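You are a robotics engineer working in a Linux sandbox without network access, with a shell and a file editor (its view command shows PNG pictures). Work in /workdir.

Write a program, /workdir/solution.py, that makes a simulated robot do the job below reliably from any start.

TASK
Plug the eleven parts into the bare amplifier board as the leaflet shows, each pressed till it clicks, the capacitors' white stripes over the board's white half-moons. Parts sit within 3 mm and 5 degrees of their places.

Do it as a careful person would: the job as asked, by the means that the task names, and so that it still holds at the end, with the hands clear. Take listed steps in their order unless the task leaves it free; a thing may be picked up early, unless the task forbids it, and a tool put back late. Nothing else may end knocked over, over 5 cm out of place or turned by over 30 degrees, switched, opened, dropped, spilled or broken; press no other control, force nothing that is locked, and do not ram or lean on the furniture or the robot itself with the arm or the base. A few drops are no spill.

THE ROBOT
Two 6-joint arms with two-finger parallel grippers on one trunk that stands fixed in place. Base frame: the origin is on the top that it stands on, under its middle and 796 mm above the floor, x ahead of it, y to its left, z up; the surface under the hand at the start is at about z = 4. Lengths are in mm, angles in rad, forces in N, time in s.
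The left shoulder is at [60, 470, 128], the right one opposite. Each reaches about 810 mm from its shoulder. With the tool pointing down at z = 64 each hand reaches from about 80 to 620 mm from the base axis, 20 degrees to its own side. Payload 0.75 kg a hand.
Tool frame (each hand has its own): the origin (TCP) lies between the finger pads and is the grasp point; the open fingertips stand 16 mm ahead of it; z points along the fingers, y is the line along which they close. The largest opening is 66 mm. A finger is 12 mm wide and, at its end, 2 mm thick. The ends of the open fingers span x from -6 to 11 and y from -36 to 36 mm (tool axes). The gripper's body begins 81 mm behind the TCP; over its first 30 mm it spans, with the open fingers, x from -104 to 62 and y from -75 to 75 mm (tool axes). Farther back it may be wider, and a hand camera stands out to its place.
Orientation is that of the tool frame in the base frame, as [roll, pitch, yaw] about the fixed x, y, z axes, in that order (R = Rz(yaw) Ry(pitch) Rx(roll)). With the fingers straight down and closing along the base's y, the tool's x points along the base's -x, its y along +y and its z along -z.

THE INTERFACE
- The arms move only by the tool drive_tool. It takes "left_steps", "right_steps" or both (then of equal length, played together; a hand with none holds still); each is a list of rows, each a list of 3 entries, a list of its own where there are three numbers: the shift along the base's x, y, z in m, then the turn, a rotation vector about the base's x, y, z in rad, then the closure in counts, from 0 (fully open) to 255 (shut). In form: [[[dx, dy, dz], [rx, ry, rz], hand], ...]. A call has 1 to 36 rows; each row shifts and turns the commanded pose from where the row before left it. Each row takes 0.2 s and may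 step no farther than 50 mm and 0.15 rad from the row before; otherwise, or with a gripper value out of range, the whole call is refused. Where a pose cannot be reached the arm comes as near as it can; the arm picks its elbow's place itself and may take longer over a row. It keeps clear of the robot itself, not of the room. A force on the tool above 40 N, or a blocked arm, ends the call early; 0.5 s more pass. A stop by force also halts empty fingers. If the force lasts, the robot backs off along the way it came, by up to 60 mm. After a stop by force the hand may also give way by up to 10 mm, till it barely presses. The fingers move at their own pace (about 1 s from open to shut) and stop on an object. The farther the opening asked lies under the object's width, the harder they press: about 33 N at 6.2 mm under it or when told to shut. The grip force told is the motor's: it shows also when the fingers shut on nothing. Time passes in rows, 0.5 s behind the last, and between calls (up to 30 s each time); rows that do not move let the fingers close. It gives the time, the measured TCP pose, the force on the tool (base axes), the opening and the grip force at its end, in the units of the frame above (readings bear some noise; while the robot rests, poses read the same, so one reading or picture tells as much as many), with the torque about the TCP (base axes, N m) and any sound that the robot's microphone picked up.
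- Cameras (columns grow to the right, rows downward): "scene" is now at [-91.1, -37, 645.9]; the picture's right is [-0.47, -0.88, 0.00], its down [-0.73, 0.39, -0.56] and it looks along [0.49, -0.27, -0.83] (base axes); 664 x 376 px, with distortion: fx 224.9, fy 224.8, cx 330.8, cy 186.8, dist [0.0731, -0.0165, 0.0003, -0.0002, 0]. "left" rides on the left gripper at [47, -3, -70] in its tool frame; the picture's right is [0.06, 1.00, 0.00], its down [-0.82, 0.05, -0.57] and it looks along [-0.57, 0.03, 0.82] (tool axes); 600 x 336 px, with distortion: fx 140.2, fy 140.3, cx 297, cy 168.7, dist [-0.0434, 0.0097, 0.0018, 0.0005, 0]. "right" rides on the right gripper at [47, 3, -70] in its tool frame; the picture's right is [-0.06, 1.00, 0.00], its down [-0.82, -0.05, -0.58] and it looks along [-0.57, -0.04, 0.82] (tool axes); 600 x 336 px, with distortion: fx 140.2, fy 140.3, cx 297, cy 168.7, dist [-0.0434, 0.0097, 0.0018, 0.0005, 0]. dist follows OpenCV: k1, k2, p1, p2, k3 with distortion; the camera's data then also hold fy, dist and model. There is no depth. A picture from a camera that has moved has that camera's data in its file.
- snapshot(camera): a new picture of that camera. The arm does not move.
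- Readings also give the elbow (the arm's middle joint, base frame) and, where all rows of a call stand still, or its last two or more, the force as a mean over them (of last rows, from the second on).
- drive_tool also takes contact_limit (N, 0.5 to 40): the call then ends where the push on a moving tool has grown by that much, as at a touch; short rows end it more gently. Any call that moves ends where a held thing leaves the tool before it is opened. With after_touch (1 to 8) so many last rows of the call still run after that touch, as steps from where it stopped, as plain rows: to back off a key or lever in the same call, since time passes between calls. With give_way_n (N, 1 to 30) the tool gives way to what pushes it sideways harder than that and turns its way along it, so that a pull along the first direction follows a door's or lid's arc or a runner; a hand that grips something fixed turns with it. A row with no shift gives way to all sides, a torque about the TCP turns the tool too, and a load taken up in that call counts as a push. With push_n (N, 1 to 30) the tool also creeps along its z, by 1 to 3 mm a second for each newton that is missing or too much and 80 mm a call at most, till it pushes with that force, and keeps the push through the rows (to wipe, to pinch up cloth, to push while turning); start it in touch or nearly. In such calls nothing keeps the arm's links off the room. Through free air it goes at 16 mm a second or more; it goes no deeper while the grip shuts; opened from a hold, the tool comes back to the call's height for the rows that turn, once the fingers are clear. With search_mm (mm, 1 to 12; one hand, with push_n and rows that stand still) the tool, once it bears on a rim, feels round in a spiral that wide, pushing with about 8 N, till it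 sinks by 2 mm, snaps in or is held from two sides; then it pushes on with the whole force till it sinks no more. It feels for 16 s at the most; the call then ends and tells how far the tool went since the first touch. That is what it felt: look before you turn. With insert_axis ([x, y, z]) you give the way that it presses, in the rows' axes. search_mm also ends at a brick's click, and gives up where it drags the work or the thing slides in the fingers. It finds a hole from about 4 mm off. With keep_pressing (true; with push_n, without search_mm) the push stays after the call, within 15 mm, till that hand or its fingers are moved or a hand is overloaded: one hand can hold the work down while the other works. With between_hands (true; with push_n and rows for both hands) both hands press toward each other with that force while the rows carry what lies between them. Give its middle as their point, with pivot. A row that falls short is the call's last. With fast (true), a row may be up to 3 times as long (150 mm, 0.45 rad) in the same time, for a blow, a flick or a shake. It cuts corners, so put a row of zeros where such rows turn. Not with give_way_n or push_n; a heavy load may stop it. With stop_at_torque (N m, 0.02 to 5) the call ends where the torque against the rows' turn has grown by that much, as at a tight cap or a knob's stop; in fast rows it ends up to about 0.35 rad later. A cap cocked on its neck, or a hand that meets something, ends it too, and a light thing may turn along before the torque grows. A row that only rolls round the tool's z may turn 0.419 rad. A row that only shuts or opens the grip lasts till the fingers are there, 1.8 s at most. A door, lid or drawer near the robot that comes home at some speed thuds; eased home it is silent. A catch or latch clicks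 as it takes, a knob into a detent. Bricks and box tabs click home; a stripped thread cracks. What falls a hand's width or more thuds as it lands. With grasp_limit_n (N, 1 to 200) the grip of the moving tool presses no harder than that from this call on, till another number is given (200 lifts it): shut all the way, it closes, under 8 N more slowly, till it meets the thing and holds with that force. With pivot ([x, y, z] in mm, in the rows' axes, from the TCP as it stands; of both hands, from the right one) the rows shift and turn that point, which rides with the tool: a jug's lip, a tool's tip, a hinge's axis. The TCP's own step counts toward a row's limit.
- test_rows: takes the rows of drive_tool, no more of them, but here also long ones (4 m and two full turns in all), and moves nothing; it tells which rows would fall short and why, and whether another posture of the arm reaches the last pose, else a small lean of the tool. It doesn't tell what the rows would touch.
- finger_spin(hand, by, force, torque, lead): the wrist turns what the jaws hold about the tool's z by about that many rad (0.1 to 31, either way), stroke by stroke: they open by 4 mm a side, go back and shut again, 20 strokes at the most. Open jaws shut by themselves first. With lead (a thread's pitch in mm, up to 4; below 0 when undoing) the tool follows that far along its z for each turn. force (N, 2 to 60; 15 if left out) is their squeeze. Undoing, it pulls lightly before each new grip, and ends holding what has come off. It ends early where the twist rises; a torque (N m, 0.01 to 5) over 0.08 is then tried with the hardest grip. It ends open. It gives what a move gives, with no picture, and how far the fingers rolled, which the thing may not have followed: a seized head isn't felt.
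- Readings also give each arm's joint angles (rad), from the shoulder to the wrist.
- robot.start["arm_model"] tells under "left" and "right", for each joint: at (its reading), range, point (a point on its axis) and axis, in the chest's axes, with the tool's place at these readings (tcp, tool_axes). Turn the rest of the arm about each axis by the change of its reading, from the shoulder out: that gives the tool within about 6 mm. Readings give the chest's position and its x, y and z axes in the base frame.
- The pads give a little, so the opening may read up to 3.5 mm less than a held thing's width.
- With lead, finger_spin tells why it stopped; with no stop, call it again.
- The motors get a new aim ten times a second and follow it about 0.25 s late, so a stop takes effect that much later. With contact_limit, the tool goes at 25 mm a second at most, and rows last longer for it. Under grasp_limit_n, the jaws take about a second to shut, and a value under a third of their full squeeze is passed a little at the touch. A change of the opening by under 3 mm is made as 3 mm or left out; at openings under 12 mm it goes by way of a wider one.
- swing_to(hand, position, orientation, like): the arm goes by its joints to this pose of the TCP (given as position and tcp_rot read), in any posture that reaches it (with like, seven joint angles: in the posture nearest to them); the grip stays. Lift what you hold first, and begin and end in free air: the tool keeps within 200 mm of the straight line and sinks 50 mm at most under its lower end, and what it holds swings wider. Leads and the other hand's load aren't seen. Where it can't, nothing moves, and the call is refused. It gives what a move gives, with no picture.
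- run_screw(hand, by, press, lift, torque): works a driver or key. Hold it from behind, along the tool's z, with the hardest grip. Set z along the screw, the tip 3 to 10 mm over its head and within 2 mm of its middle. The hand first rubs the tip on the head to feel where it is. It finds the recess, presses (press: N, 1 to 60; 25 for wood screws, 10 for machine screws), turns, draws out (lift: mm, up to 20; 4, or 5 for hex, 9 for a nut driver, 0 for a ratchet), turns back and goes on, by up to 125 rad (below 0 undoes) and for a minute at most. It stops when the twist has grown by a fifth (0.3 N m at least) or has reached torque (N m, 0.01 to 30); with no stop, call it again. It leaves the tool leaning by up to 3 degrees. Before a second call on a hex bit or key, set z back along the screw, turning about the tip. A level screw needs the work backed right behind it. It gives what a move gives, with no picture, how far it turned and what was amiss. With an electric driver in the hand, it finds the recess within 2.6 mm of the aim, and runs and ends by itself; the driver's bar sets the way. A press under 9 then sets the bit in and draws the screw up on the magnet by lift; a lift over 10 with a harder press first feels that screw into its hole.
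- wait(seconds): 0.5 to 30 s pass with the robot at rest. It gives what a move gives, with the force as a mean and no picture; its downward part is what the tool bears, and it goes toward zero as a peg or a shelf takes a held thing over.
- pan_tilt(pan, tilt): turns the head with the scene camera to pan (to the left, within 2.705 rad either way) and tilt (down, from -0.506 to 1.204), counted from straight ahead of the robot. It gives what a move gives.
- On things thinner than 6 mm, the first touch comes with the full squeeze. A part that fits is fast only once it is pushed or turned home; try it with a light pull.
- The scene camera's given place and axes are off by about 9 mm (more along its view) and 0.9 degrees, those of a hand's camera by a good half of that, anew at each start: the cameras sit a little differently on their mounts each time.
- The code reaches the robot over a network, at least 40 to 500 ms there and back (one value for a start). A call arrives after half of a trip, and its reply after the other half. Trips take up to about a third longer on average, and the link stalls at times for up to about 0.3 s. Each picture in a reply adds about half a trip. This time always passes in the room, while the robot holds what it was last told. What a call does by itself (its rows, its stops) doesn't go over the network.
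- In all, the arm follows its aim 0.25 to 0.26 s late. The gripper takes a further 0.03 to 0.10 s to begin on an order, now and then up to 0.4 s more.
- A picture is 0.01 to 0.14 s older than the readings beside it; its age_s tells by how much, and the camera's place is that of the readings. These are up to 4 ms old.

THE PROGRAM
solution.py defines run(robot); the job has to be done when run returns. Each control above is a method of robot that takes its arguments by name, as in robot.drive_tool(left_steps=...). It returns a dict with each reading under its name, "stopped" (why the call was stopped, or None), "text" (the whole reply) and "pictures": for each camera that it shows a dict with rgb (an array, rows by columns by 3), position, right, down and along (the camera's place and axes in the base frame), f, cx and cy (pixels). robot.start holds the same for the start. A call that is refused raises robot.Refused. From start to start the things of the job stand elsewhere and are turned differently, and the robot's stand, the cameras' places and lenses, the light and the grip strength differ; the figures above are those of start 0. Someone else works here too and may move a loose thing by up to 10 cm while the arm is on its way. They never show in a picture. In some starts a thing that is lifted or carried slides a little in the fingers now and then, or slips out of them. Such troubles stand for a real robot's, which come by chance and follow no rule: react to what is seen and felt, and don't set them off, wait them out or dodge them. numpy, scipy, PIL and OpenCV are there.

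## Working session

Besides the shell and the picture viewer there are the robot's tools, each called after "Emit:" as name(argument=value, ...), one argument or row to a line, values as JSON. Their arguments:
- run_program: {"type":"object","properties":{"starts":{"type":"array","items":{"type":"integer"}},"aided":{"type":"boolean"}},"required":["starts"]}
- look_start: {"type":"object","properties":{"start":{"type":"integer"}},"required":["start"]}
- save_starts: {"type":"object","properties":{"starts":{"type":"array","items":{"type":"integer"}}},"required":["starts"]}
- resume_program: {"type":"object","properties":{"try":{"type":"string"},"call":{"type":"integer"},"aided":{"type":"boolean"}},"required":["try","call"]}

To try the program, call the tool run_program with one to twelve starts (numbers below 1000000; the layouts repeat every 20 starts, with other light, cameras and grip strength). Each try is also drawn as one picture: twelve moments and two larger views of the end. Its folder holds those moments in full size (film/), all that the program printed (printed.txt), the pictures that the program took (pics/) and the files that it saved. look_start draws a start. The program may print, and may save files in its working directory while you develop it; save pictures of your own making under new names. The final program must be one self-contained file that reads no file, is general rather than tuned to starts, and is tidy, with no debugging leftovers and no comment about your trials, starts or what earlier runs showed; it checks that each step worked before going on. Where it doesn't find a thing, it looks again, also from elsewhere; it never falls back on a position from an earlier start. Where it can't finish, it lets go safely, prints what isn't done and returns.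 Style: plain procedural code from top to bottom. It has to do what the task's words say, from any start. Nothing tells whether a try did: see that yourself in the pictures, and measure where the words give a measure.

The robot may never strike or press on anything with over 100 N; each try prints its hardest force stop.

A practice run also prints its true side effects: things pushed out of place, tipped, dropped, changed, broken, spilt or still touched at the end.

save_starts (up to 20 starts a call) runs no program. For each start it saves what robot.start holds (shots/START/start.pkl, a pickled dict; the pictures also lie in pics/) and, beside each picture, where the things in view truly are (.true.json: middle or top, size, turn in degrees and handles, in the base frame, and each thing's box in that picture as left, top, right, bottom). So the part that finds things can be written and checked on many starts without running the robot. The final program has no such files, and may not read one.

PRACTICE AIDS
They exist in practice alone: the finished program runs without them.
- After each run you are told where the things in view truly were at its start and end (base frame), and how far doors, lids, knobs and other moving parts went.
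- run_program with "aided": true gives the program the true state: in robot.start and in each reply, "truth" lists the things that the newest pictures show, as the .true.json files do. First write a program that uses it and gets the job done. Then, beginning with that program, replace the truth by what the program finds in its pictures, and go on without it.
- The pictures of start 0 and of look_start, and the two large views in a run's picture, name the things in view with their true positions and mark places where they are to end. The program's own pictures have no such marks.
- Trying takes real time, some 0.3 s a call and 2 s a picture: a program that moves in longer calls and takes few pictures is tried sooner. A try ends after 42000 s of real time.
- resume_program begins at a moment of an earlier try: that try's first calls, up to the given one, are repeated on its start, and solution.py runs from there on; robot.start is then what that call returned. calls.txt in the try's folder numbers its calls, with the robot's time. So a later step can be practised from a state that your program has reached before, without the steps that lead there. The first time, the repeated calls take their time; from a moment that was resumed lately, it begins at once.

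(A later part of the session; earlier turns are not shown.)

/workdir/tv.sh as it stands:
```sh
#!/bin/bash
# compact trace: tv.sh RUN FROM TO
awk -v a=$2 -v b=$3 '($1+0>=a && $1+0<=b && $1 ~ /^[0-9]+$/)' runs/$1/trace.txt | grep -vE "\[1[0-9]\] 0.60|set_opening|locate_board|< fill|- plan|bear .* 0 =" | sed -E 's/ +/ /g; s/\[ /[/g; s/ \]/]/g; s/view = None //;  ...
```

View /workdir/v/drift.png

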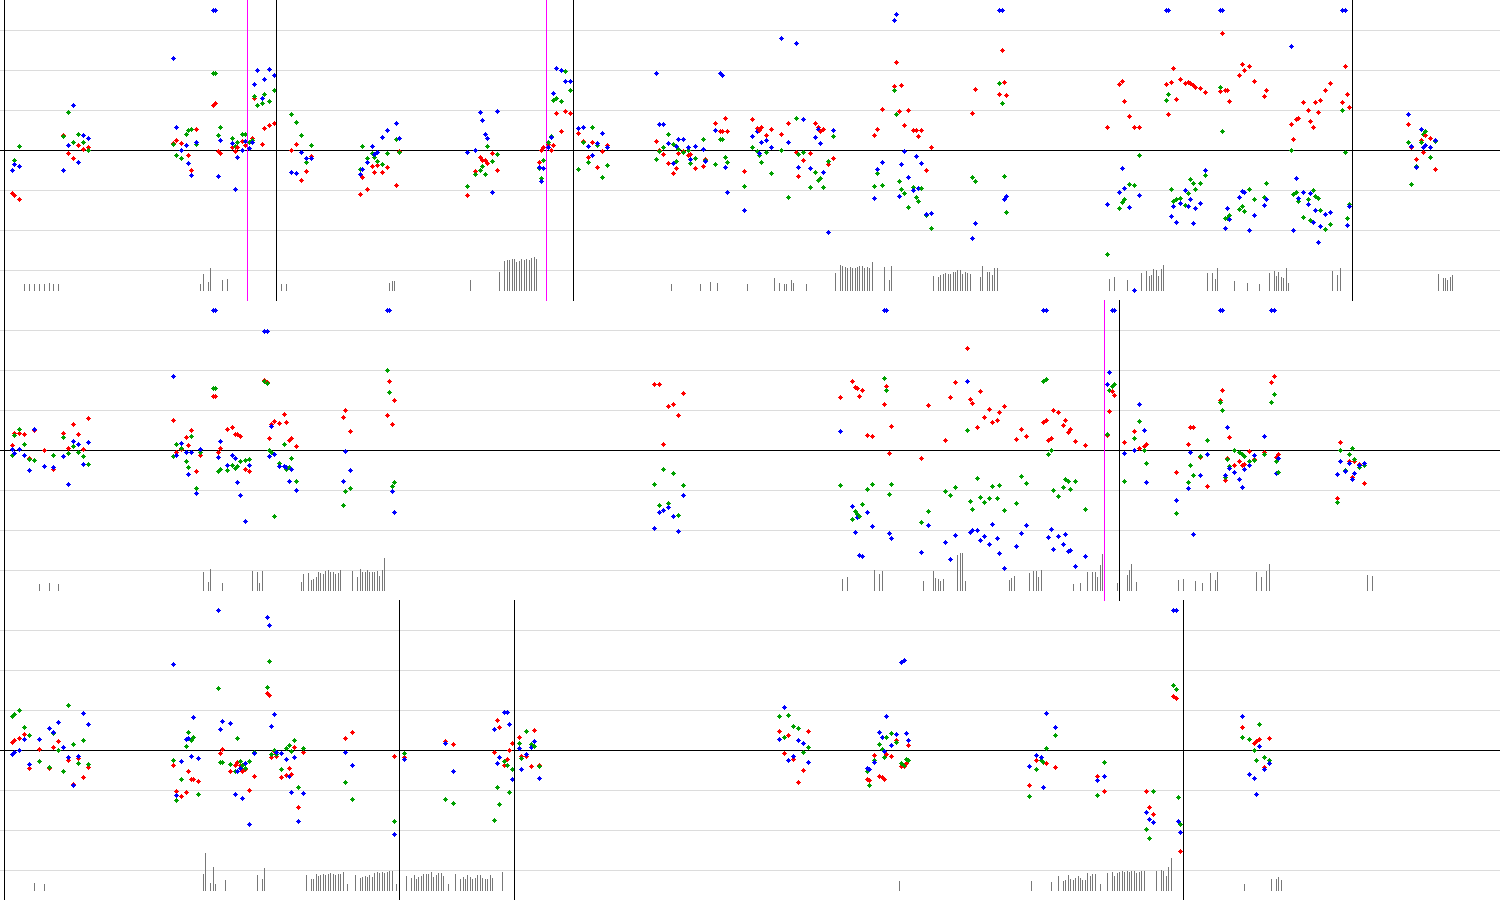

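```bash
cd /workdir && ./tv.sh 011_start41 69 260 | grep -v "refit.*= True" | cut -c1-125 | head -190
```

```text
 69 116.6 - take_stock [31] = None 
 69 116.6 > fill 0
 69 116.6 > pick termi@T[325.7 -335.1 15.7]/0/-3 right T[3.4 0 20.]/180/180 24.00
 76 160.0 lower miss [-2.2 0.2 0.5] [1.0, 0.0, 1.7]
 77 163.9 lower miss [-1.1 0.9 0.5] [0.7, -0.9, 1.3]
 79 166.3 < pick = True 
 80 166.3 - measure_grip right [0 0 0.] [0 0 0.] op 22.8 g2.79 m0.28 n763 g2.78 m0.28 n763
 80 166.3 > put right boardT[325.2 -129.6 25.]/0/0
 82 170.5 - measure_grip right [-3.9 0 -11.1] [0.1 7.6 -0.2] op 22.8 g1.31 m0.44 n1004 g1.09 m0.22 n762
 82 170.5 - track_board view 12 = True [0 -0.1 0.1] [0 0 -0.]
 84 177.7 - poke right [3.50 0 0] = [2.81 1.29 0.] z 17.1 F [-10.3, -11.1, 34.0] 
 85 177.7 - measure_grip right [1.7 0.2 0.7] [-0.2 -9.4 0.3] op 22.8 g1.28 m0.29 n744 g1.28 m0.29 n744
 85 177.7 - track_board view 3 = True [-0.1 0.3 0.3] [0 0 0.1]
 86 184.5 - poke right [0.31 -0.62 -0.] = [0.43 0.04 -0.] z 0.2 F [1.7, 0.8, 7.1] 
 87 185.9 !! right snap None 
 87 185.9 - bear right [2.75 0 19.93] 16 = moved [0.2 0 -1.2] F [1.4, 3.3, 22.9]
 90 191.2 < put = True 
 90 191.2 > fill 1
 90 191.2 > pick termi@T[332.9 40.6 15.5]/0/0 right T[-3.4 0 20.]/180/0 24.00
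 96 204.6 lower miss [-0.8 -1.1 -2.2] [1.9, 2.6, 1.0]
 97 209.8 lower miss [-0.6 0.5 -1.1] [0.7, 2.4, 1.4]
 98 214.9 lower miss [-0.7 -0.6 -0.9] [1.7, 2.5, 1.6]
100 217.7 < pick = True 
101 217.7 - measure_grip right [-1.7 0 2.4] [-0.1 0.3 0.2] op 22.8 g3.68 m0.70 n746 g3.69 m0.71 n746
101 217.7 > put right boardT[324.9 -173.4 25.3]/0/179
103 225.8 - measure_grip right [0.1 0 -0.] [0.1 0 -0.2] op 22.8 g1.21 m0.21 n760 g1.24 m0.21 n759
103 225.8 - track_board view 12 = True [0 0 -0.] [0 0 -0.]
105 231.3 - poke right [3.50 0 0] = [4.54 0.72 -0.01] z 2.8 F [-2.0, -1.9, 14.9] 
106 231.3 - measure_grip right [1.6 0 -0.] [0 0 0.] op 22.8 g1.70 m0.26 n756 g1.70 m0.26 n756
106 231.3 - track_board view 3 = True [0 -0.2 -0.1] [0 0 -0.]
107 236.3 - poke right [-0.56 -0.34 0.] = [0.08 -0.35 -0.] z 1.1 F [1.8, -0.8, 11.8] 
108 237.6 !! right snap None 
108 237.6 - bear right [3.86 0.02 18.14] 16 = moved [-0.1 -0.5 -1.] F [4.3, 2.7, 22.1]
111 241.9 < put = True 
111 241.9 > fill 2
111 241.9 > pick relay@T[328.5 -283.2 15.6]/0/-2 right T[0 3.4 21.]/180/-90 15.50
117 251.7 lower miss [-1.3 0.1 -0.5] [0.4, 1.4, 1.9]
118 255.6 lower miss [-1. 0.2 -1.3] [0.5, 0.7, 2.2]
120 258.1 < pick = True 
121 258.1 - measure_grip right [-0.1 0 0.] [0 0 0.] op 14.3 g3.17 m0.22 n642 g3.17 m0.22 n642
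121 258.1 > put right boardT[325.6 -47.6 25.2]/0/0
123 262.7 - measure_grip right [0.2 0 0.] [0 0 -0.] op 14.3 g2.10 m0.44 n645 g2.10 m0.44 n645
123 262.7 - track_board view 12 = True [0.2 -0.1 -0.3] [0 0 -0.]
125 268.8 - poke right [3.50 0 0] = [3.63 -0.03 0.] z 5.8 F [-0.1, -2.0, 15.6] 
126 268.8 - measure_grip right [0.1 0 0.] [0 0 -0.] op 14.3 g1.70 m0.56 n641 g1.70 m0.56 n639
126 268.8 - track_board view 3 = True [-0.1 0.1 0.1] [0 0 0.1]
127 274.2 - poke right [-0.1 0.04 -0.] = [0.08 -0.58 -0.] z 4.7 F [-2.5, -5.6, 10.0] 
128 278.6 - poke right [-0.2 0.61 0.] = [0.05 -0.37 0.] z 4.6 F [0.3, -1.3, 11.1] 
129 283.0 - poke right [-0.19 0.91 -0.] = [-2.38 0.52 -0.] z 6.0 F [0.3, -1.7, 16.5] 
130 287.4 - poke right [0.27 0.9 -0.] = [0.05 0.42 -0.] z 3.9 F [1.5, -0.7, 14.6] 
131 291.8 - poke right [-0.29 0.9 0.] = [-0.84 -0.22 -0.] z 5.9 F [-1.3, -1.1, 15.9] 
132 296.1 - poke right [1.14 1.02 0.] = [0.93 0.42 0.] z 5.7 F [-1.9, -2.0, 16.5] 
133 300.5 - poke right [0.05 1.72 -0.] = [-1.16 1.69 0.] z 6.0 F [-0.9, -1.6, 15.1] 
134 304.9 - poke right [0.32 1.63 0.] = [-0.61 1.43 0.] z 6.0 F [-1.1, -1.0, 16.4] 
135 309.2 - poke right [0.69 -1.22 -0.] = [0.26 -2.04 -0.] z 5.9 F [-0.3, -1.9, 17.8] 
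136 313.6 - poke right [1.85 0.36 -0.01] = [2.1 -0.94 -0.01] z 5.6 F [-0.7, -1.7, 16.6] 
137 318.0 - poke right [0.9 1.36 0.01] = [-0.04 -0.41 0.] z 5.9 F [-0.3, -0.3, 15.5] 
138 322.4 - poke right [0.84 2.17 0.] = [0.57 0.98 -0.] z 5.7 F [0.7, -2.1, 16.6] 
139 326.8 - poke right [-0.69 0.92 -0.] = [-0.69 -1.41 -0.01] z 5.8 F [-0.7, -1.6, 16.7] 
140 331.1 - poke right [-0.9 1.38 0.01] = [-2.87 -0.29 0.01] z 5.8 F [-2.8, -4.5, 17.9] 
141 332.9 < put = False 
141 332.9 > put right boardT[325.7 -47.6 25.]/0/0
143 334.1 - measure_grip right [-0.1 -0.1 0.] [0 0 -0.] op 14.3 g1.87 m0.38 n644 g1.87 m0.37 n644
143 334.1 - track_board view 12 = True [-1.8 -1.1 0.2] [0 0 1.1]
145 340.3 - poke right [3.50 0 0] = [4.29 -1.13 -0.01] z 5.6 F [-3.3, -6.2, 13.6] 
146 340.3 - measure_grip right [0.1 0 -0.] [0 0 0.] op 14.3 g1.68 m0.44 n644 g1.68 m0.44 n643
146 340.3 - track_board view 3 = True [0.4 0.2 -0.] [0 0 0.1]
147 345.8 - poke right [-0.43 0.59 0.] = [-0.72 -0.7 -0.] z 4.6 F [-1.7, -2.5, 11.9] 
148 350.1 - poke right [-0.04 0.91 0.01] = [-1.05 -0.4 0.] z 4.6 F [-2.6, -5.0, 12.4] 
149 354.5 - poke right [0.36 1.05 0.] = [-0.42 0.18 -0.] z 4.3 F [-1.5, -2.8, 14.1] 
150 358.9 - poke right [0.8 1.02 -0.] = [-0.11 0.43 -0.01] z 4.3 F [-0.4, -2.1, 13.5] 
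151 363.2 - poke right [1.07 0.61 0.] = [2.22 -1.28 -0.] z 6.0 F [-0.4, -2.4, 15.1] 
152 367.6 - poke right [0.76 0.81 0.] = [-0.47 -0.52 -0.] z 4.0 F [-0.1, -1.4, 13.5] 
153 372.0 - poke right [1.07 0.96 0.] = [1.57 0.08 -0.01] z 5.8 F [-0.9, -3.4, 17.6] 
154 376.4 - poke right [0.73 0.9 0.01] = [1.78 -0.67 -0.] z 6.0 F [-0.5, -2.3, 18.0] 
155 380.7 - poke right [0.49 1. 0.01] = [0.49 -0.61 0.] z 5.9 F [-0.8, -2.3, 17.0] 
156 385.1 - poke right [0.19 2.56 0.01] = [1.3 1.12 -0.] z 5.7 F [-1.8, -3.0, 18.1] 
157 389.5 - poke right [-0.46 2.47 0.01] = [0.32 2. 0.] z 5.8 F [-1.0, -1.8, 17.8] 
158 393.9 - poke right [-0.84 2.01 0.01] = [-0.14 1.8 -0.] z 5.7 F [-1.8, -2.9, 18.6] 
159 398.2 - poke right [-0.34 -0.68 0.01] = [-0.79 -2.28 -0.] z 5.9 F [-1.0, -3.4, 18.8] 
160 402.6 - poke right [0.08 1.39 0.01] = [-0.02 0.2 -0.] z 5.6 F [-1.7, -3.3, 19.0] 
161 404.4 < put = False 
161 404.4 > put right boardT[323. -49.3 25.2]/0/0
163 406.5 - swing right T[318.1 -43.4 74.6]/178/-87 = None 
164 406.5 - measure_grip right [0 0 0.] [0 0 -0.] op 14.3 g2.56 m0.48 n657 g2.56 m0.48 n657
164 406.5 - track_board view 12 = True [-1.7 -1.2 -0.] [0 0 1.]
166 412.5 - poke right [3.50 0 0] = [2.75 0.6 -0.] z 5.7 F [-0.1, -1.0, 14.1] 
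167 412.5 - measure_grip right [0 0 0.] [0 0 0.] op 14.3 g1.73 m0.39 n648 g1.74 m0.38 n647
167 412.5 - track_board view 3 = True [0.1 -0.2 -0.1] [0 0 0.1]
168 418.0 - poke right [0.34 -0.28 -0.] = [0.46 0.16 -0.] z 4.5 F [-2.1, -3.9, 11.8] 
169 422.4 - poke right [-0.11 -0.44 -0.] = [0.08 -1.03 -0.] z 6.1 F [-3.2, -7.0, 13.2] 
170 426.8 - poke right [-0.21 0.16 -0.] = [0.02 -0.28 -0.] z 4.9 F [0.0, -2.5, 11.2] 
171 431.1 - poke right [-0.56 0.48 0.] = [-0.08 0.53 0.] z 4.3 F [1.0, 0.2, 13.0] 
172 435.5 - poke right [-1.01 0.14 -0.] = [-1.53 0.09 -0.] z 5.0 F [0.6, -0.8, 14.1] 
173 439.9 - poke right [-0.13 1.17 0.] = [-0.65 2.24 0.] z 6.1 F [-1.2, -2.7, 16.5] 
174 444.3 - poke right [1.5 -0.06 -0.] = [3.03 -0.48 -0.01] z 6.3 F [-1.0, -2.2, 16.2] 
175 448.6 - poke right [0.95 0.32 0.] = [3. 0.79 -0.] z 5.8 F [-0.1, -1.9, 16.2] 
176 453.0 - poke right [0.57 0.25 0.] = [1.87 1.58 -0.] z 6.0 F [-1.0, -4.0, 17.6] 
177 457.4 - poke right [-1.27 -0.21 0.] = [-1.52 0.01 0.] z 4.4 F [0.9, 0.9, 13.5] 
178 461.8 - poke right [0.5 -0.54 0.] = [1.6 -0.36 -0.] z 6.0 F [-2.6, -4.2, 15.2] 
179 466.1 - poke right [-0.67 0.5 0.] = [0.58 0.39 -0.] z 5.8 F [-0.9, -2.1, 17.1] 
180 470.5 - poke right [-1.22 0.65 0.] = [-1.86 0.2 0.] z 5.6 F [-2.6, -5.4, 16.2] 
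181 474.9 - poke right [-0.94 0.78 0.] = [-1.6 0.1 0.01] z 5.1 F [-1.6, -1.9, 14.6] 
182 476.7 < put = False 
182 476.7 > put right boardT[320.2 -51.3 25.1]/0/1
184 477.9 - measure_grip right [0.1 0 0.] [0 0 0.] op 14.3 g2.63 m0.35 n655 g2.63 m0.36 n655
184 477.9 - track_board view 12 = True [-1. -1.1 -0.1] [0 0 0.6]
186 484.1 - poke right [3.50 0 0] = [4.79 -0.47 -0.01] z 6.1 F [-0.2, -2.6, 16.1] 
187 484.1 - measure_grip right [-0.1 0 0.] [0 0 -0.] op 14.3 g1.82 m0.35 n652 g1.82 m0.35 n651
187 484.1 - track_board view 3 = True [0 0.3 0.1] [0 0 0.2]
188 489.5 - poke right [-0.68 0.25 0.] = [-0.15 -0.05 -0.01] z 4.9 F [-0.6, -1.3, 11.0] 
189 493.9 - poke right [-0.49 0.37 0.] = [-0.24 0.27 -0.] z 4.5 F [0.8, -0.7, 13.2] 
190 498.3 - poke right [0.06 0.05 0.01] = [-0.35 0.15 0.] z 4.8 F [-1.0, -1.5, 11.4] 
191 502.7 - poke right [0.42 0 0.] = [2.03 -1.32 -0.01] z 5.9 F [-0.3, -2.9, 15.5] 
192 507.0 - poke right [0.12 0.28 0.] = [-0.37 0.57 -0.] z 4.4 F [-1.9, -2.4, 13.2] 
193 511.4 - poke right [0.35 -0.08 0.01] = [-0.15 0.75 0.] z 4.6 F [-1.1, -2.3, 11.6] 
194 515.8 - poke right [0.43 -0.51 0.] = [-0.13 -0.14 -0.] z 4.2 F [0.7, 1.5, 12.2] 
195 520.1 - poke right [0.97 -0.22 0.01] = [1.03 -0.29 -0.] z 5.9 F [-1.4, -4.3, 15.0] 
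196 524.5 - poke right [-0.19 -1.29 0.01] = [1.05 -1.93 0.] z 5.8 F [-0.9, -1.4, 15.7] 
197 528.9 - poke right [-0.44 -1.04 0.] = [-1.25 -0.8 0.] z 4.6 F [-1.7, -3.7, 11.7] 
198 533.3 - poke right [-0.21 -1.23 0.01] = [-1.33 -0.9 0.01] z 4.5 F [-0.9, -1.3, 11.5] 
199 537.7 - poke right [0.02 -1.31 0.01] = [-1.22 -1.22 0.01] z 4.6 F [-1.3, -2.8, 11.0] 
200 542.0 - poke right [1.46 0.49 0.] = [1.37 0.46 -0.01] z 5.9 F [-1.5, -2.8, 15.2] 
201 546.4 - poke right [0.18 -1.3 0.01] = [-1. -0.84 0.01] z 4.4 F [-1.9, -1.9, 11.9] 
202 548.2 < put = False 
202 548.2 > set_aside right
205 556.3 lower miss [0.6 -0.8 0.3] [-1.4, -2.4, 17.8]
208 561.0 < set_aside = None 
210 568.3 - swing right T[225.6 -173.2 82.5]/144/-89 = None 
219 595.0 - inspect relay@None = None relay@None merit -0.50
219 595.0 > pick relay@T[334.8 141.2 15.6]/0/0 left T[0 -0.2 21.5]/165/89 15.50
226 614.4 lower miss [-0.3 0.8 -0.5] [1.2, -1.0, 2.2]
228 617.1 < pick = True 
229 617.1 - measure_grip left [0.3 0.1 -0.1] [0 0 -0.] op 14.3 g2.65 m0.51 n834 g2.65 m0.53 n836
229 617.1 > put left boardT[318.4 -52.5 25.1]/0/2
231 621.7 - measure_grip left [-0.3 0 0.1] [0 0 0.] op 14.3 g2.25 m0.50 n857 g2.21 m0.55 n856
231 621.7 - track_board view 12 = True [-0.3 0.5 -0.1] [0 0 0.4]
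233 628.2 - poke left [3.50 0 0] = [4.1 -0.51 0.] z 4.7 F [0.4, 0.6, 13.1] 
234 628.2 - measure_grip left [1.1 0 -0.3] [0 0 -0.] op 14.3 g1.95 m0.45 n855 g1.95 m0.45 n854
234 628.2 - track_board view 3 = True [0 0.2 0.1] [0 0 -0.]
235 634.1 - poke left [-0.34 0.27 -0.] = [-0.01 0.28 0.] z 4.7 F [-2.5, 4.7, 9.7] 
236 638.9 - poke left [-0.32 -0.14 0.] = [-0.19 0.11 0.] z 4.6 F [-3.1, 6.8, 8.7] 
237 643.6 - poke left [0.04 -0.49 -0.01] = [-0.3 -0.96 -0.01] z 4.9 F [-0.4, 2.6, 12.9] 
238 648.4 - poke left [0.57 0.04 -0.] = [-0.1 -0.53 -0.] z 4.9 F [-0.9, 3.1, 10.3] 
239 653.2 - poke left [0.8 0.69 -0.] = [-0.12 -0.46 -0.] z 4.6 F [-2.5, 4.9, 12.4] 
240 658.0 - poke left [0.98 0.87 -0.] = [0.01 0.37 -0.] z 4.9 F [0.1, 1.9, 10.8] 
241 662.8 - poke left [1.71 0.58 -0.] = [0.28 -0.15 -0.] z 4.6 F [-2.1, 3.5, 13.8] 
242 667.5 - poke left [-0.7 0.65 0.01] = [-0.11 0.64 0.] z 5.2 F [-2.4, 5.7, 15.0] 
243 672.3 - poke left [-1.07 0.57 0.01] = [-0.2 0.38 0.01] z 5.6 F [-1.7, 5.9, 15.6] 
244 677.1 - poke left [1.45 0.5 -0.] = [3.2 -1.5 -0.] z 6.1 F [-0.9, 2.2, 14.3] 
245 681.9 - poke left [1.08 0.83 -0.] = [3.39 -1.31 0.] z 6.0 F [-0.8, 1.4, 15.8] 
246 686.7 - poke left [0.67 1.13 -0.] = [3.96 -0.88 0.] z 5.8 F [-2.1, 3.2, 14.8] 
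247 691.4 - poke left [0.15 1.33 -0.01] = [2.8 -0.55 0.] z 5.9 F [-0.7, 2.3, 15.0] 
248 696.2 - poke left [-2.89 1.49 0.01] = [-0.28 1.21 0.] z 4.0 F [-2.7, 5.3, 13.0] 
249 698.0 < put = False 
249 698.0 > put left boardT[317.6 -52. 25.1]/0/3
251 699.2 - measure_grip left [0 0 -0.] [0 0 -0.] op 14.3 g2.41 m0.42 n862 g2.38 m0.45 n862
251 699.2 - track_board view 12 = True [-0.8 1.3 -0.1] [0 0 -0.2]
253 705.9 - poke left [3.50 0 0] = [5.64 -2.28 0.] z 6.1 F [0.0, 0.7, 14.8] 
254 705.9 - measure_grip left [-0.2 0 0.] [0 0 -0.] op 14.3 g2.01 m0.44 n853 g1.99 m0.44 n855
254 705.9 - track_board view 3 = True [0 0.3 0.3] [0 0 -0.1]
255 711.8 - poke left [-1.1 1.16 -0.] = [0.37 -0.82 0.] z 4.0 F [-2.1, 4.8, 12.4] 
256 716.6 - poke left [-1.24 1.66 -0.] = [0.02 0.1 -0.] z 3.8 F [-2.7, 4.7, 16.1] 
257 721.4 - poke left [-1.54 1.72 -0.] = [0.81 -1.37 0.] z 5.6 F [-1.2, 1.5, 14.3] 
258 726.2 - poke left [-1.76 2.05 -0.] = [-0.26 1.52 -0.] z 5.0 F [-2.6, 5.7, 15.9] 
259 731.0 - poke left [-2.03 1.66 -0.] = [0.65 -0.6 0.] z 5.6 F [-1.9, 2.0, 13.0] 
260 735.7 - poke left [-2.36 1.73 0.] = [-0.36 1.89 0.] z 4.9 F [-1.7, 5.6, 14.1] 
```

```bash
cd /workdir && ./tv.sh 011_start52 510 600 | grep -v "refit.*= True" | grep -v "track_board.*True" | cut -c1-125; echo; ./tv.sh 011_start46 275 600 | grep -v "refit.*= True" | grep -v "track_board.*True" | grep -v "lower miss" | cut -c1-115
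```

```text
510 1289.8 < pick = True 
511 1289.8 - measure_grip right [-0.4 -0.1 0.2] [0 0 -0.] op 11.7 g3.02 m0.38 n528 g3.02 m0.38 n524
511 1289.8 > put right boardT[357.2 -146.4 25.1]/0/0
513 1298.7 - measure_grip right [0.4 0.1 -0.2] [0 0 0.] op 11.7 g2.16 m0.41 n517 g2.12 m0.38 n481
513 1298.7 - track_board view 12 = False [0 0 0.] [0 0 0.]
518 1312.6 - poke right [3.50 0 0] = [7.8 -3.41 0.01] z 5.4 F [-1.4, 0.8, 17.8] 
519 1312.6 - measure_grip right [0.3 0.1 -0.2] [0 0 0.] op 11.7 g2.52 m0.31 n528 g2.56 m0.30 n523
519 1312.6 - track_board view 3 = False [0 0 0.] [0 0 0.]
520 1317.7 - poke right [-2.19 1.72 -0.01] = [1.97 -2.23 -0.01] z 5.6 F [-1.3, 0.8, 19.3] 
521 1321.8 - poke right [-2.86 2.48 -0.01] = [0.94 0.24 0.] z 4.3 F [-0.5, -1.4, 14.5] 
522 1325.8 - poke right [-3.31 2.31 0.] = [1.08 -2.4 0.] z 5.7 F [-1.1, 0.7, 18.2] 
523 1329.8 - poke right [-3.47 2.87 0.01] = [0.7 0.26 0.02] z 3.8 F [0.0, 0.2, 13.7] 
524 1333.9 - poke right [-3.76 2.69 -0.01] = [0.11 0.2 -0.] z 3.6 F [0.3, 1.6, 12.6] 
525 1335.3 !! right snap None 
525 1335.3 - bear right [8.51 0.01 24.91] 16 = moved [0 -0.4 -3.8] F [0.9, 5.7, 21.3]
528 1339.9 < put = True 
528 1339.9 > fill 7
528 1339.9 > pick coole@T[388.5 -351. 16.1]/0/0 right T[3.4 0 28.]/180/180 17.00
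534 1352.0 lower miss [2.2 -2.3 -2.6] [1.7, -0.5, 1.4]
535 1356.2 lower miss [1.6 -3.4 -2.1] [0.7, 0.3, 2.0]
536 1360.4 lower miss [1.3 -1.8 -3.5] [1.9, 0.5, 2.2]
537 1364.6 lower miss [2.6 -2.2 -2.9] [1.6, -0.2, 2.3]
539 1367.3 < pick = True 
540 1367.3 - measure_grip right [0.5 0.1 -0.] [0 0 0.] op 16.0 g1.96 m0.25 n1151 g1.64 m0.28 n1174
540 1367.3 > put right boardT[392.8 -166.6 25.5]/0/179
542 1375.7 - measure_grip right [-0.1 0 -0.] [0 0 0.] op 16.0 g2.18 m0.37 n1185 g1.69 m0.80 n1155
544 1381.7 - poke right [3.50 0 0] = [-1.94 3. -0.01] z 5.7 F [-3.1, -3.6, 19.3] 
545 1381.7 - measure_grip right [0.1 0 -0.] [0 0 -0.] op 16.0 g2.34 m0.40 n1172 g2.28 m0.43 n1203
546 1387.4 - poke right [2.68 -1.48 0.] = [-1.05 0.09 0.] z 1.5 F [-1.9, -0.2, 15.6] 
547 1388.8 !! right snap None 
547 1388.8 - bear right [4.53 0.08 25.8] 16 = moved [-0.6 -0.5 -1.] F [-3.6, -1.9, 22.4]
550 1393.5 < put = True 
550 1393.5 > fill 8
550 1393.5 > pick trans@T[383.1 142.6 16.1]/0/-1 left T[-3.1 0 24.1]/149/180 30.00
552 1401.5 - swing right T[213. -356.4 229.4]/177/178 = None 
558 1411.6 lower miss [-0.8 1.4 -3.6] [-0.2, -1.0, 1.7]
559 1416.6 lower miss [-0.7 0.1 -3.2] [0.1, 0.0, 1.4]
561 1419.5 < pick = True 
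562 1419.5 - measure_grip left [0.2 0.1 -0.1] [0 0 0.] op 28.9 g3.72 m0.41 n1677 g3.70 m0.45 n1665
562 1419.5 > put left boardT[393.4 -42.3 24.9]/0/0
564 1425.8 - swing left T[388.1 -50.7 77.7]/148/178 = None 
565 1425.8 - measure_grip left [-0.5 0 0.3] [0 0 -0.] op 28.9 g3.40 m0.39 n1664 g3.36 m0.44 n1643
567 1432.7 - poke left [3.50 0 0] = [3.86 -0.75 -0.] z 5.9 F [-2.1, 2.8, 8.5] 
568 1432.7 - measure_grip left [-0.2 0 0.1] [0 0 -0.] op 28.9 g2.99 m0.39 n1649 g2.80 m0.47 n1612
568 1432.7 - track_board view 3 = False [0 0 0.] [0 0 0.]
569 1438.9 - poke left [-0.21 0.4 0.] = [0.6 0.38 0.] z 1.4 F [-0.1, -1.2, 4.9] 
570 1441.0 !! left snap None 
570 1441.0 - bear left [8.47 0.12 21.25] 16 = moved [0.2 -0.4 -1.5] F [3.9, -8.0, 19.0]
573 1446.4 < put = True 
573 1446.4 > fill 9
573 1446.4 > pick tall @T[388.2 -250.8 16.]/0/179 right T[-2.4 2.4 31.]/180/-45 18.00
580 1460.8 lower miss [0.5 0.4 1.] [1.1, 0.5, 1.7]
582 1463.6 < pick = True 
583 1463.6 - measure_grip right [-0.4 0.2 0.] [0 0 0.] op 16.4 g1.82 m0.35 n861 g1.79 m0.38 n863
583 1463.6 > put right boardT[393.1 -91.1 25.9]/0/0
585 1472.2 - measure_grip right [-0.5 -0.2 0.] [0 0 0.] op 16.4 g1.56 m0.36 n882 g1.56 m0.35 n881
587 1479.0 - poke right [3.50 0 0] = [3.97 0.62 -0.] z 5.3 F [-1.8, -0.4, 16.0] 
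588 1479.0 - measure_grip right [0.4 0 0.] [0 0 0.] op 16.4 g1.68 m0.31 n879 g1.69 m0.31 n873
589 1485.0 - poke right [-0.27 -0.29 -0.] = [0.58 -0.4 -0.01] z 4.5 F [-2.4, -0.4, 12.7] 
590 1489.5 - poke right [-0.66 -0.07 0.02] = [0.27 0.29 0.01] z 5.2 F [-0.1, -0.8, 12.3] 
591 1493.9 - poke right [-0.95 -0.38 0.02] = [-0.39 -0.75 0.] z 4.7 F [-0.2, -0.4, 10.4] 
592 1498.4 - poke right [-1.02 0.43 0.02] = [-0.52 0.04 -0.] z 4.5 F [-0.5, -1.5, 13.3] 
593 1502.8 cpu 174.518677969

287 797.8 - swing left T[280.5 75.4 107.2]/166/-97 = None 
298 811.8 - take_stock [15] = None 
298 811.8 < look_round = None 
298 811.8 > pick relay@T[185.9 104.8 6.7]/89/137 left T[-12.6 0 15.1]/135/0 19.00
307 841.4 < pick = True 
308 841.4 - measure_grip left [-1.1 0.1 1.1] [0 0 0.] op 17.9 g4.33 m0.24 n664 g4.33 m0.24 n663
308 841.4 > put left boardT[321. -78.4 25.6]/0/-2
311 851.9 - measure_grip left [0.3 0 -0.3] [0 0 -0.] op 17.9 g3.53 m0.61 n679 g3.54 m0.62 n674
313 858.5 - poke left [3.50 0 0] = [4.88 -1.12 -0.] z 3.6 F [-1.3, 0.0, 5.0] 
314 858.5 - measure_grip left [-0.7 0 -0.8] [0 0 0.] op 17.9 g3.87 m0.53 n676 g3.87 m0.54 n675
315 864.1 - poke left [-0.73 0.58 -0.] = [1.51 0.18 0.] z 4.6 F [-3.3, 7.0, 7.6] 
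316 868.9 - poke left [-1.24 0.53 -0.] = [1.47 -0.18 0.] z 4.8 F [-2.5, 0.8, 7.0] 
317 873.6 - poke left [-1.72 0.57 0.] = [0.27 -0.34 0.] z 4.6 F [-3.9, 3.9, 8.0] 
318 878.4 - poke left [-1.98 0.9 -0.] = [-0.49 -0.6 -0.] z 5.2 F [-3.4, 8.3, 8.7] 
319 883.2 - poke left [-1.89 1.59 -0.] = [-0.7 1.35 -0.] z 4.4 F [-2.4, 1.5, 7.4] 
320 888.0 - poke left [-1.63 1.08 0.] = [-0.6 0.06 -0.] z 4.6 F [-4.2, 6.9, 7.9] 
321 892.8 - poke left [-1.3 1.44 0.] = [-0.33 -0.38 0.] z 4.7 F [-3.5, 5.2, 8.0] 
322 897.6 - poke left [-1.1 1.82 -0.01] = [0.08 0.14 -0.01] z 4.6 F [-3.4, 6.9, 9.4] 
323 902.4 - poke left [-0.97 2.4 -0.] = [0.11 0.5 -0.] z 4.5 F [-3.1, 1.1, 7.6] 
324 907.2 - poke left [-1.16 -0.36 -0.] = [1.26 -2.21 -0.01] z 5.5 F [-3.7, 2.5, 8.8] 
325 912.0 - poke left [-3.11 1.2 0.01] = [-1.37 -0.29 0.01] z 4.3 F [-3.5, 3.7, 9.7] 
326 916.7 - poke left [-1.44 -0.22 0.] = [1.04 -1.4 0.] z 5.4 F [-3.4, 2.5, 9.3] 
327 921.5 - poke left [-1.39 2.66 0.] = [0.34 1.54 0.] z 5.4 F [-3.0, 3.8, 9.2] 
328 926.3 - poke left [-2.16 -0.4 0.01] = [0.86 -1.15 0.01] z 5.4 F [-2.9, 0.9, 9.9] 
329 928.1 < put = False 
329 928.1 > put left slotT[334. 30.7 16.2]/0/0
331 931.4 - measure_grip left [-1.5 -0.1 2.1] [0.1 -0.6 -0.2] op 17.9 g2.56 m0.61 n658 g2.51 m0.60 n661
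331 931.4 - track_stand  = True [-0.1 0 0.] [0 0 0.3]
333 937.4 - poke left [-5.50 0 0] = [-1.53 -1.63 -0.] z 3.9 F [-1.8, 0.9, 10.0] 
334 937.4 - measure_grip left [-0.5 0 -0.6] [-0.1 0 0.2] op 17.9 g2.64 m0.54 n654 g2.64 m0.53 n655
334 937.4 - track_stand  = True [1.2 0 -0.] [0 0 0.3]
335 942.4 - poke left [-1.99 0.89 0.] = [2.59 -1.46 -0.] z 6.1 F [-2.7, 2.3, 11.4] 
336 946.4 - poke left [-2.89 1.35 0.] = [1.6 -0.32 0.] z 0.4 F [-1.8, 0.5, 6.3] 
337 947.5 - bear left [-2.8 -0.01 17.18] 6 = moved [0.8 -0.9 -0.1] F [-3.4, 1.3, 12.2]
341 951.7 < put = True 
341 951.7 > pick relay@T[339.6 27.9 16.1]/1/0 right T[0 3.4 21.]/180/-90 15.50
352 982.5 < pick = True 
353 982.5 - measure_grip right [-0.3 -0.2 -0.] [0 0 0.] op 14.3 g1.74 m0.62 n604 g1.75 m0.62 n604
353 982.5 > put right boardT[320.3 -78.7 26.]/0/-2
355 987.6 - measure_grip right [-0.3 0.1 -0.] [0 0 -0.] op 14.3 g2.02 m0.46 n637 g2.04 m0.45 n633
357 993.8 - poke right [3.50 0 0] = [7.24 -2.24 -0.] z 5.2 F [-3.1, -4.3, 20.3] 
358 993.8 - measure_grip right [0.9 0 0.] [0 0 -0.] op 14.3 g1.88 m0.42 n586 g1.87 m0.42 n585
359 999.0 - poke right [-1.91 1.14 -0.] = [0.47 -0.47 0.] z 3.6 F [-1.0, -1.3, 16.8] 
360 1000.4 !! right snap None 
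360 1000.4 - bear right [2.86 -0.11 18.] 16 = moved [-0.1 -0.2 -3.2] F [1.1, 5.1, 19.3]
363 1004.9 < put = True 
363 1004.9 > fill 4
374 1044.9 - inspect film @T[285.8 58. 7.9]/89/0 = None film @T[285.8 58. 7.9]/89/0 merit 1.30
374 1044.9 > pick film @T[285.8 58. 7.9]/89/0 right T[-13.7 0 12.9]/89/0 23.00
386 1085.9 < pick = True 
387 1085.9 - measure_grip right [-2.6 0 -0.] [0 0 0.] op 21.8 g3.70 m0.19 n866 g3.67 m0.24 n857
387 1085.9 > put right tableT[189.7 -225.7 5.9]/90/90
389 1091.4 - measure_grip right [0 0 0.] [0 0 0.] op 21.8 g4.16 m0.23 n869 g4.17 m0.24 n865
396 1106.8 < put = True 
406 1143.0 - inspect film @T[192.6 -227.3 6.5]/90/-69? = None film @T[192.6 -227.3 6.5]/90/-69? merit 1.55
406 1143.0 > pick film @T[192.6 -227.3 6.5]/90/-69? right T[-9.5 0 22.9]/134/180 23.00
415 1163.7 < pick = True 
416 1163.7 - measure_grip right [0.2 -0.1 0.2] [0 0 -0.] op 21.8 g3.56 m0.21 n835 g3.54 m0.24 n831
416 1163.7 > put right boardT[356.6 -92. 25.5]/0/-2
418 1170.9 - measure_grip right [0.3 0.1 0.3] [0 0 0.] op 21.8 g3.78 m0.29 n821 g3.77 m0.29 n819
420 1176.5 - poke right [3.50 0 0] = [6.83 0.4 -0.] z 6.2 F [-4.3, -2.7, 16.5] 
421 1176.5 - measure_grip right [-0.7 0 0.7] [0 0 -0.] op 21.8 g2.74 m0.23 n813 g2.70 m0.27 n801
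422 1181.5 - poke right [-1.7 -0.18 -0.] = [2.43 -0.06 -0.] z 5.8 F [-5.9, -6.2, 17.6] 
423 1185.5 - poke right [-2.52 -0.15 0.] = [-1.05 0.79 0.] z 4.5 F [-7.4, -5.2, 17.2] 
424 1189.5 - poke right [-2.27 -0.34 -0.] = [-0.08 -0.05 0.] z 3.7 F [-3.3, -2.6, 13.0] 
425 1190.9 !! right snap None 
425 1190.9 - bear right [10.26 0.01 23.56] 16 = moved [-0.4 0.1 -3.6] F [-2.5, -0.1, 20.4]
428 1195.4 < put = True 
428 1195.4 > fill 5
428 1195.4 > pick choke@T[388.5 -309.2 16.2]/0/0 right T[3.1 -1.3 21.5]/180/157 16.00
439 1220.3 < pick = True 
440 1220.3 - measure_grip right [1.1 -0.1 0.] [0 0 -0.] op 15.4 g3.20 m0.20 n546 g3.11 m0.23 n556
440 1220.3 > put right boardT[358.3 -44.4 25.6]/0/-2
442 1225.8 - measure_grip right [0 0 -0.] [0 0 0.] op 14.6 g2.10 m0.16 n496 g2.09 m0.16 n497
444 1232.2 - poke right [3.50 0 0] = [4.87 -1.48 0.] z 5.5 F [-2.6, -4.9, 17.6] 
445 1232.2 - measure_grip right [0 0 -0.] [0 0 0.] op 14.6 g1.66 m0.17 n500 g1.66 m0.17 n504
446 1237.6 - poke right [-0.72 0.76 -0.01] = [1.67 -1.51 -0.] z 5.9 F [-2.3, -3.7, 18.3] 
447 1242.0 - poke right [-1.29 1.27 -0.01] = [1.3 -1.58 -0.] z 5.8 F [-0.7, -2.3, 18.6] 
448 1246.4 - poke right [-1.62 1.67 -0.01] = [0.31 0.63 -0.] z 0.8 F [-0.9, -2.2, 13.3] 
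449 1248.0 - bear right [3.69 -0.01 19.86] 16 = moved [-0.1 -0.2 -3.3] F [3.3, 4.4, 25.0]
450 1249.1 - bear right [3.69 -0.01 19.86] 21 = moved [-0.1 -0.2 -1.] F [2.3, 5.0, 36.0]
451 1250.2 !! right None stopped in row 3 (right hand): the force on the tool passed its limit at 43 N (the reading
451 1250.2 - bear right [3.69 -0.01 19.86] 26 = moved [-0.3 -0.3 0.3] F [-0.9, -1.4, 0.4]
454 1254.8 < put = True 
454 1254.8 > press_on_top choke@T[358.9 -44.2 25.6]/0/-2
457 1260.2 - swing right T[356. -35.6 83.8]/177/-121 = None 
461 1266.8 - bear right [3.4 0 16.] 16 = moved [-0.2 -0.9 -0.] F [-0.6, -1.4, 20.2]
462 1267.9 !! right snap None 
462 1267.9 - bear right [3.4 0 16.] 21 = moved [-0.1 0.1 -1.2] F [2.4, 4.3, 26.1]
463 1270.1 < press_on_top = True 
463 1270.1 > fill 6
463 1270.1 > pick blue @T[394.9 90.9 16.1]/0/175 right T[0 8.9 23.7]/150/-90 13.00
466 1277.0 - refit blue @T[394.9 90.9 16.1]/0/175 [view] = False [0 0 0.] [0 0 0.] g1.39 m1.16 n169
467 1278.7 < pick = False 
478 1314.5 - inspect blue @T[398.9 87.6 16.1]/0/175 = None blue @T[398.9 87.6 16.1]/0/175 merit 0.85
478 1314.5 > pick blue @T[398.9 87.6 16.1]/0/175 right T[2.8 1.2 23.1]/149/22 13.00
488 1341.9 < pick = True 
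489 1341.9 - measure_grip right [-0.4 0 0.2] [0 0 -0.] op 11.5 g3.66 m0.52 n453 g3.66 m0.53 n449
489 1341.9 > put right boardT[354.8 -148.1 25.5]/0/-2
492 1352.1 - measure_grip right [-0.8 0 0.5] [0 0 0.] op 11.5 g2.65 m0.39 n465 g2.88 m0.40 n416
494 1357.8 - poke right [3.50 0 0] = [3.07 -0.7 -0.] z 5.8 F [2.6, -0.2, 17.3] 
495 1357.8 - measure_grip right [0.8 0 -0.5] [0 0 0.] op 11.5 g4.04 m0.37 n363 g3.95 m0.42 n376
496 1362.9 - poke right [0.18 0.37 -0.] = [-0.52 0.59 -0.01] z 3.9 F [1.1, -0.5, 10.8] 
497 1364.1 !! right snap None 
497 1364.1 - bear right [7.73 -0.02 18.58] 16 = moved [0 -0.8 -3.8] F [4.8, 4.1, 17.4]
500 1368.5 < put = True 
500 1368.5 > fill 7
500 1368.5 > pick coole@T[387.6 -359.2 16.2]/0/0 right T[0 3.4 33.]/180/-90 22.00
508 1382.0 < pick = True 
509 1382.0 - measure_grip right [0.2 0 0.] [0 0 0.] op 20.7 g1.26 m0.88 n798 g1.21 m0.91 n748
509 1382.0 > put right boardT[389.9 -169.3 25.5]/0/-2
511 1386.7 - measure_grip right [-0.3 0 0.] [0 0 0.] op 20.7 g1.26 m0.58 n960 g1.26 m0.58 n959
513 1392.6 - poke right [3.50 0 0] = [3.34 0.01 -0.01] z 5.5 F [-1.8, -2.8, 18.0] 
514 1392.6 - measure_grip right [-0.9 0 3.2] [0 -2.8 -0.] op 20.7 g1.42 m0.79 n903 g1.42 m0.78 n901
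515 1398.1 - poke right [0.04 0.01 0.] = [-0.19 -0.72 -0.] z 3.6 F [-1.8, -2.9, 13.2] 
516 1402.1 - poke right [0.12 0.56 0.01] = [0.07 0.24 0.] z -0.4 F [2.4, 1.1, 2.2] 
517 1403.7 - bear right [2.3 0.05 33.79] 16 = moved [0.2 0.1 -1.] F [1.6, 2.0, 19.7]
518 1404.8 !! right snap None 
518 1404.8 - bear right [2.3 0.05 33.79] 21 = moved [0.3 -0.8 -1.5] F [0.5, 0.2, 26.1]
521 1409.6 < put = True 
521 1409.6 > fill 8
521 1409.6 > pick trans@T[395.7 140.9 16.3]/0/0 left T[-3.1 0 24.1]/149/180 30.00
532 1436.4 < pick = True 
533 1436.4 - measure_grip left [0.1 0 -0.] [0 0 0.] op 28.8 g3.64 m0.31 n1814 g3.38 m0.40 n1735
533 1436.4 > put left boardT[395. -44.9 25.2]/0/-2
535 1441.8 - measure_grip left [-0.2 0 0.1] [0 0 -0.] op 28.8 g3.64 m0.35 n1806 g3.46 m0.45 n1759
537 1449.2 - poke left [3.50 0 0] = [6.02 -2.87 -0.01] z 6.2 F [-2.2, -2.0, 13.1] 
538 1449.2 - measure_grip left [-0.4 0 0.2] [0 0 0.] op 28.8 g3.16 m0.35 n1792 g2.46 m0.45 n1692
538 1449.2 - track_board view 3 = False [0 0 0.] [0 0 0.]
539 1455.3 - poke left [-1.3 1.45 0.] = [3.41 0.07 0.] z 5.9 F [-1.8, 1.3, 9.2] 
540 1460.1 - poke left [-2.45 1.44 0.] = [1.61 -0.1 0.] z 0.9 F [-3.7, 5.6, 6.3] 
541 1461.9 !! left snap None 
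541 1461.9 - bear left [9.5 0.1 21.64] 16 = moved [-0.3 0.8 -1.2] F [-4.2, 4.7, 26.2]
544 1467.2 < put = True 
544 1467.2 > fill 9
544 1467.2 > pick tall @T[389.3 -258.8 16.1]/0/177 right T[0 3.4 31.]/180/-90 18.00
553 1484.8 < pick = True 
554 1484.8 - measure_grip right [-0.2 0 0.] [0 0 0.] op 16.5 g1.99 m0.41 n769 g2.00 m0.41 n768
554 1484.8 > put right boardT[392.6 -93.6 25.8]/0/-2
556 1493.6 - measure_grip right [-0.2 0 0.] [0 0 0.] op 16.5 g2.34 m0.36 n785 g2.36 m0.33 n779
558 1500.0 - poke right [3.50 0 0] = [3.82 -1.04 -0.] z 5.3 F [-1.6, -1.6, 15.2] 
559 1500.0 - measure_grip right [0.5 0 -0.] [0 0 0.] op 16.5 g2.35 m0.26 n775 g2.12 m0.58 n868
560 1505.8 cpu 162.920260211
```

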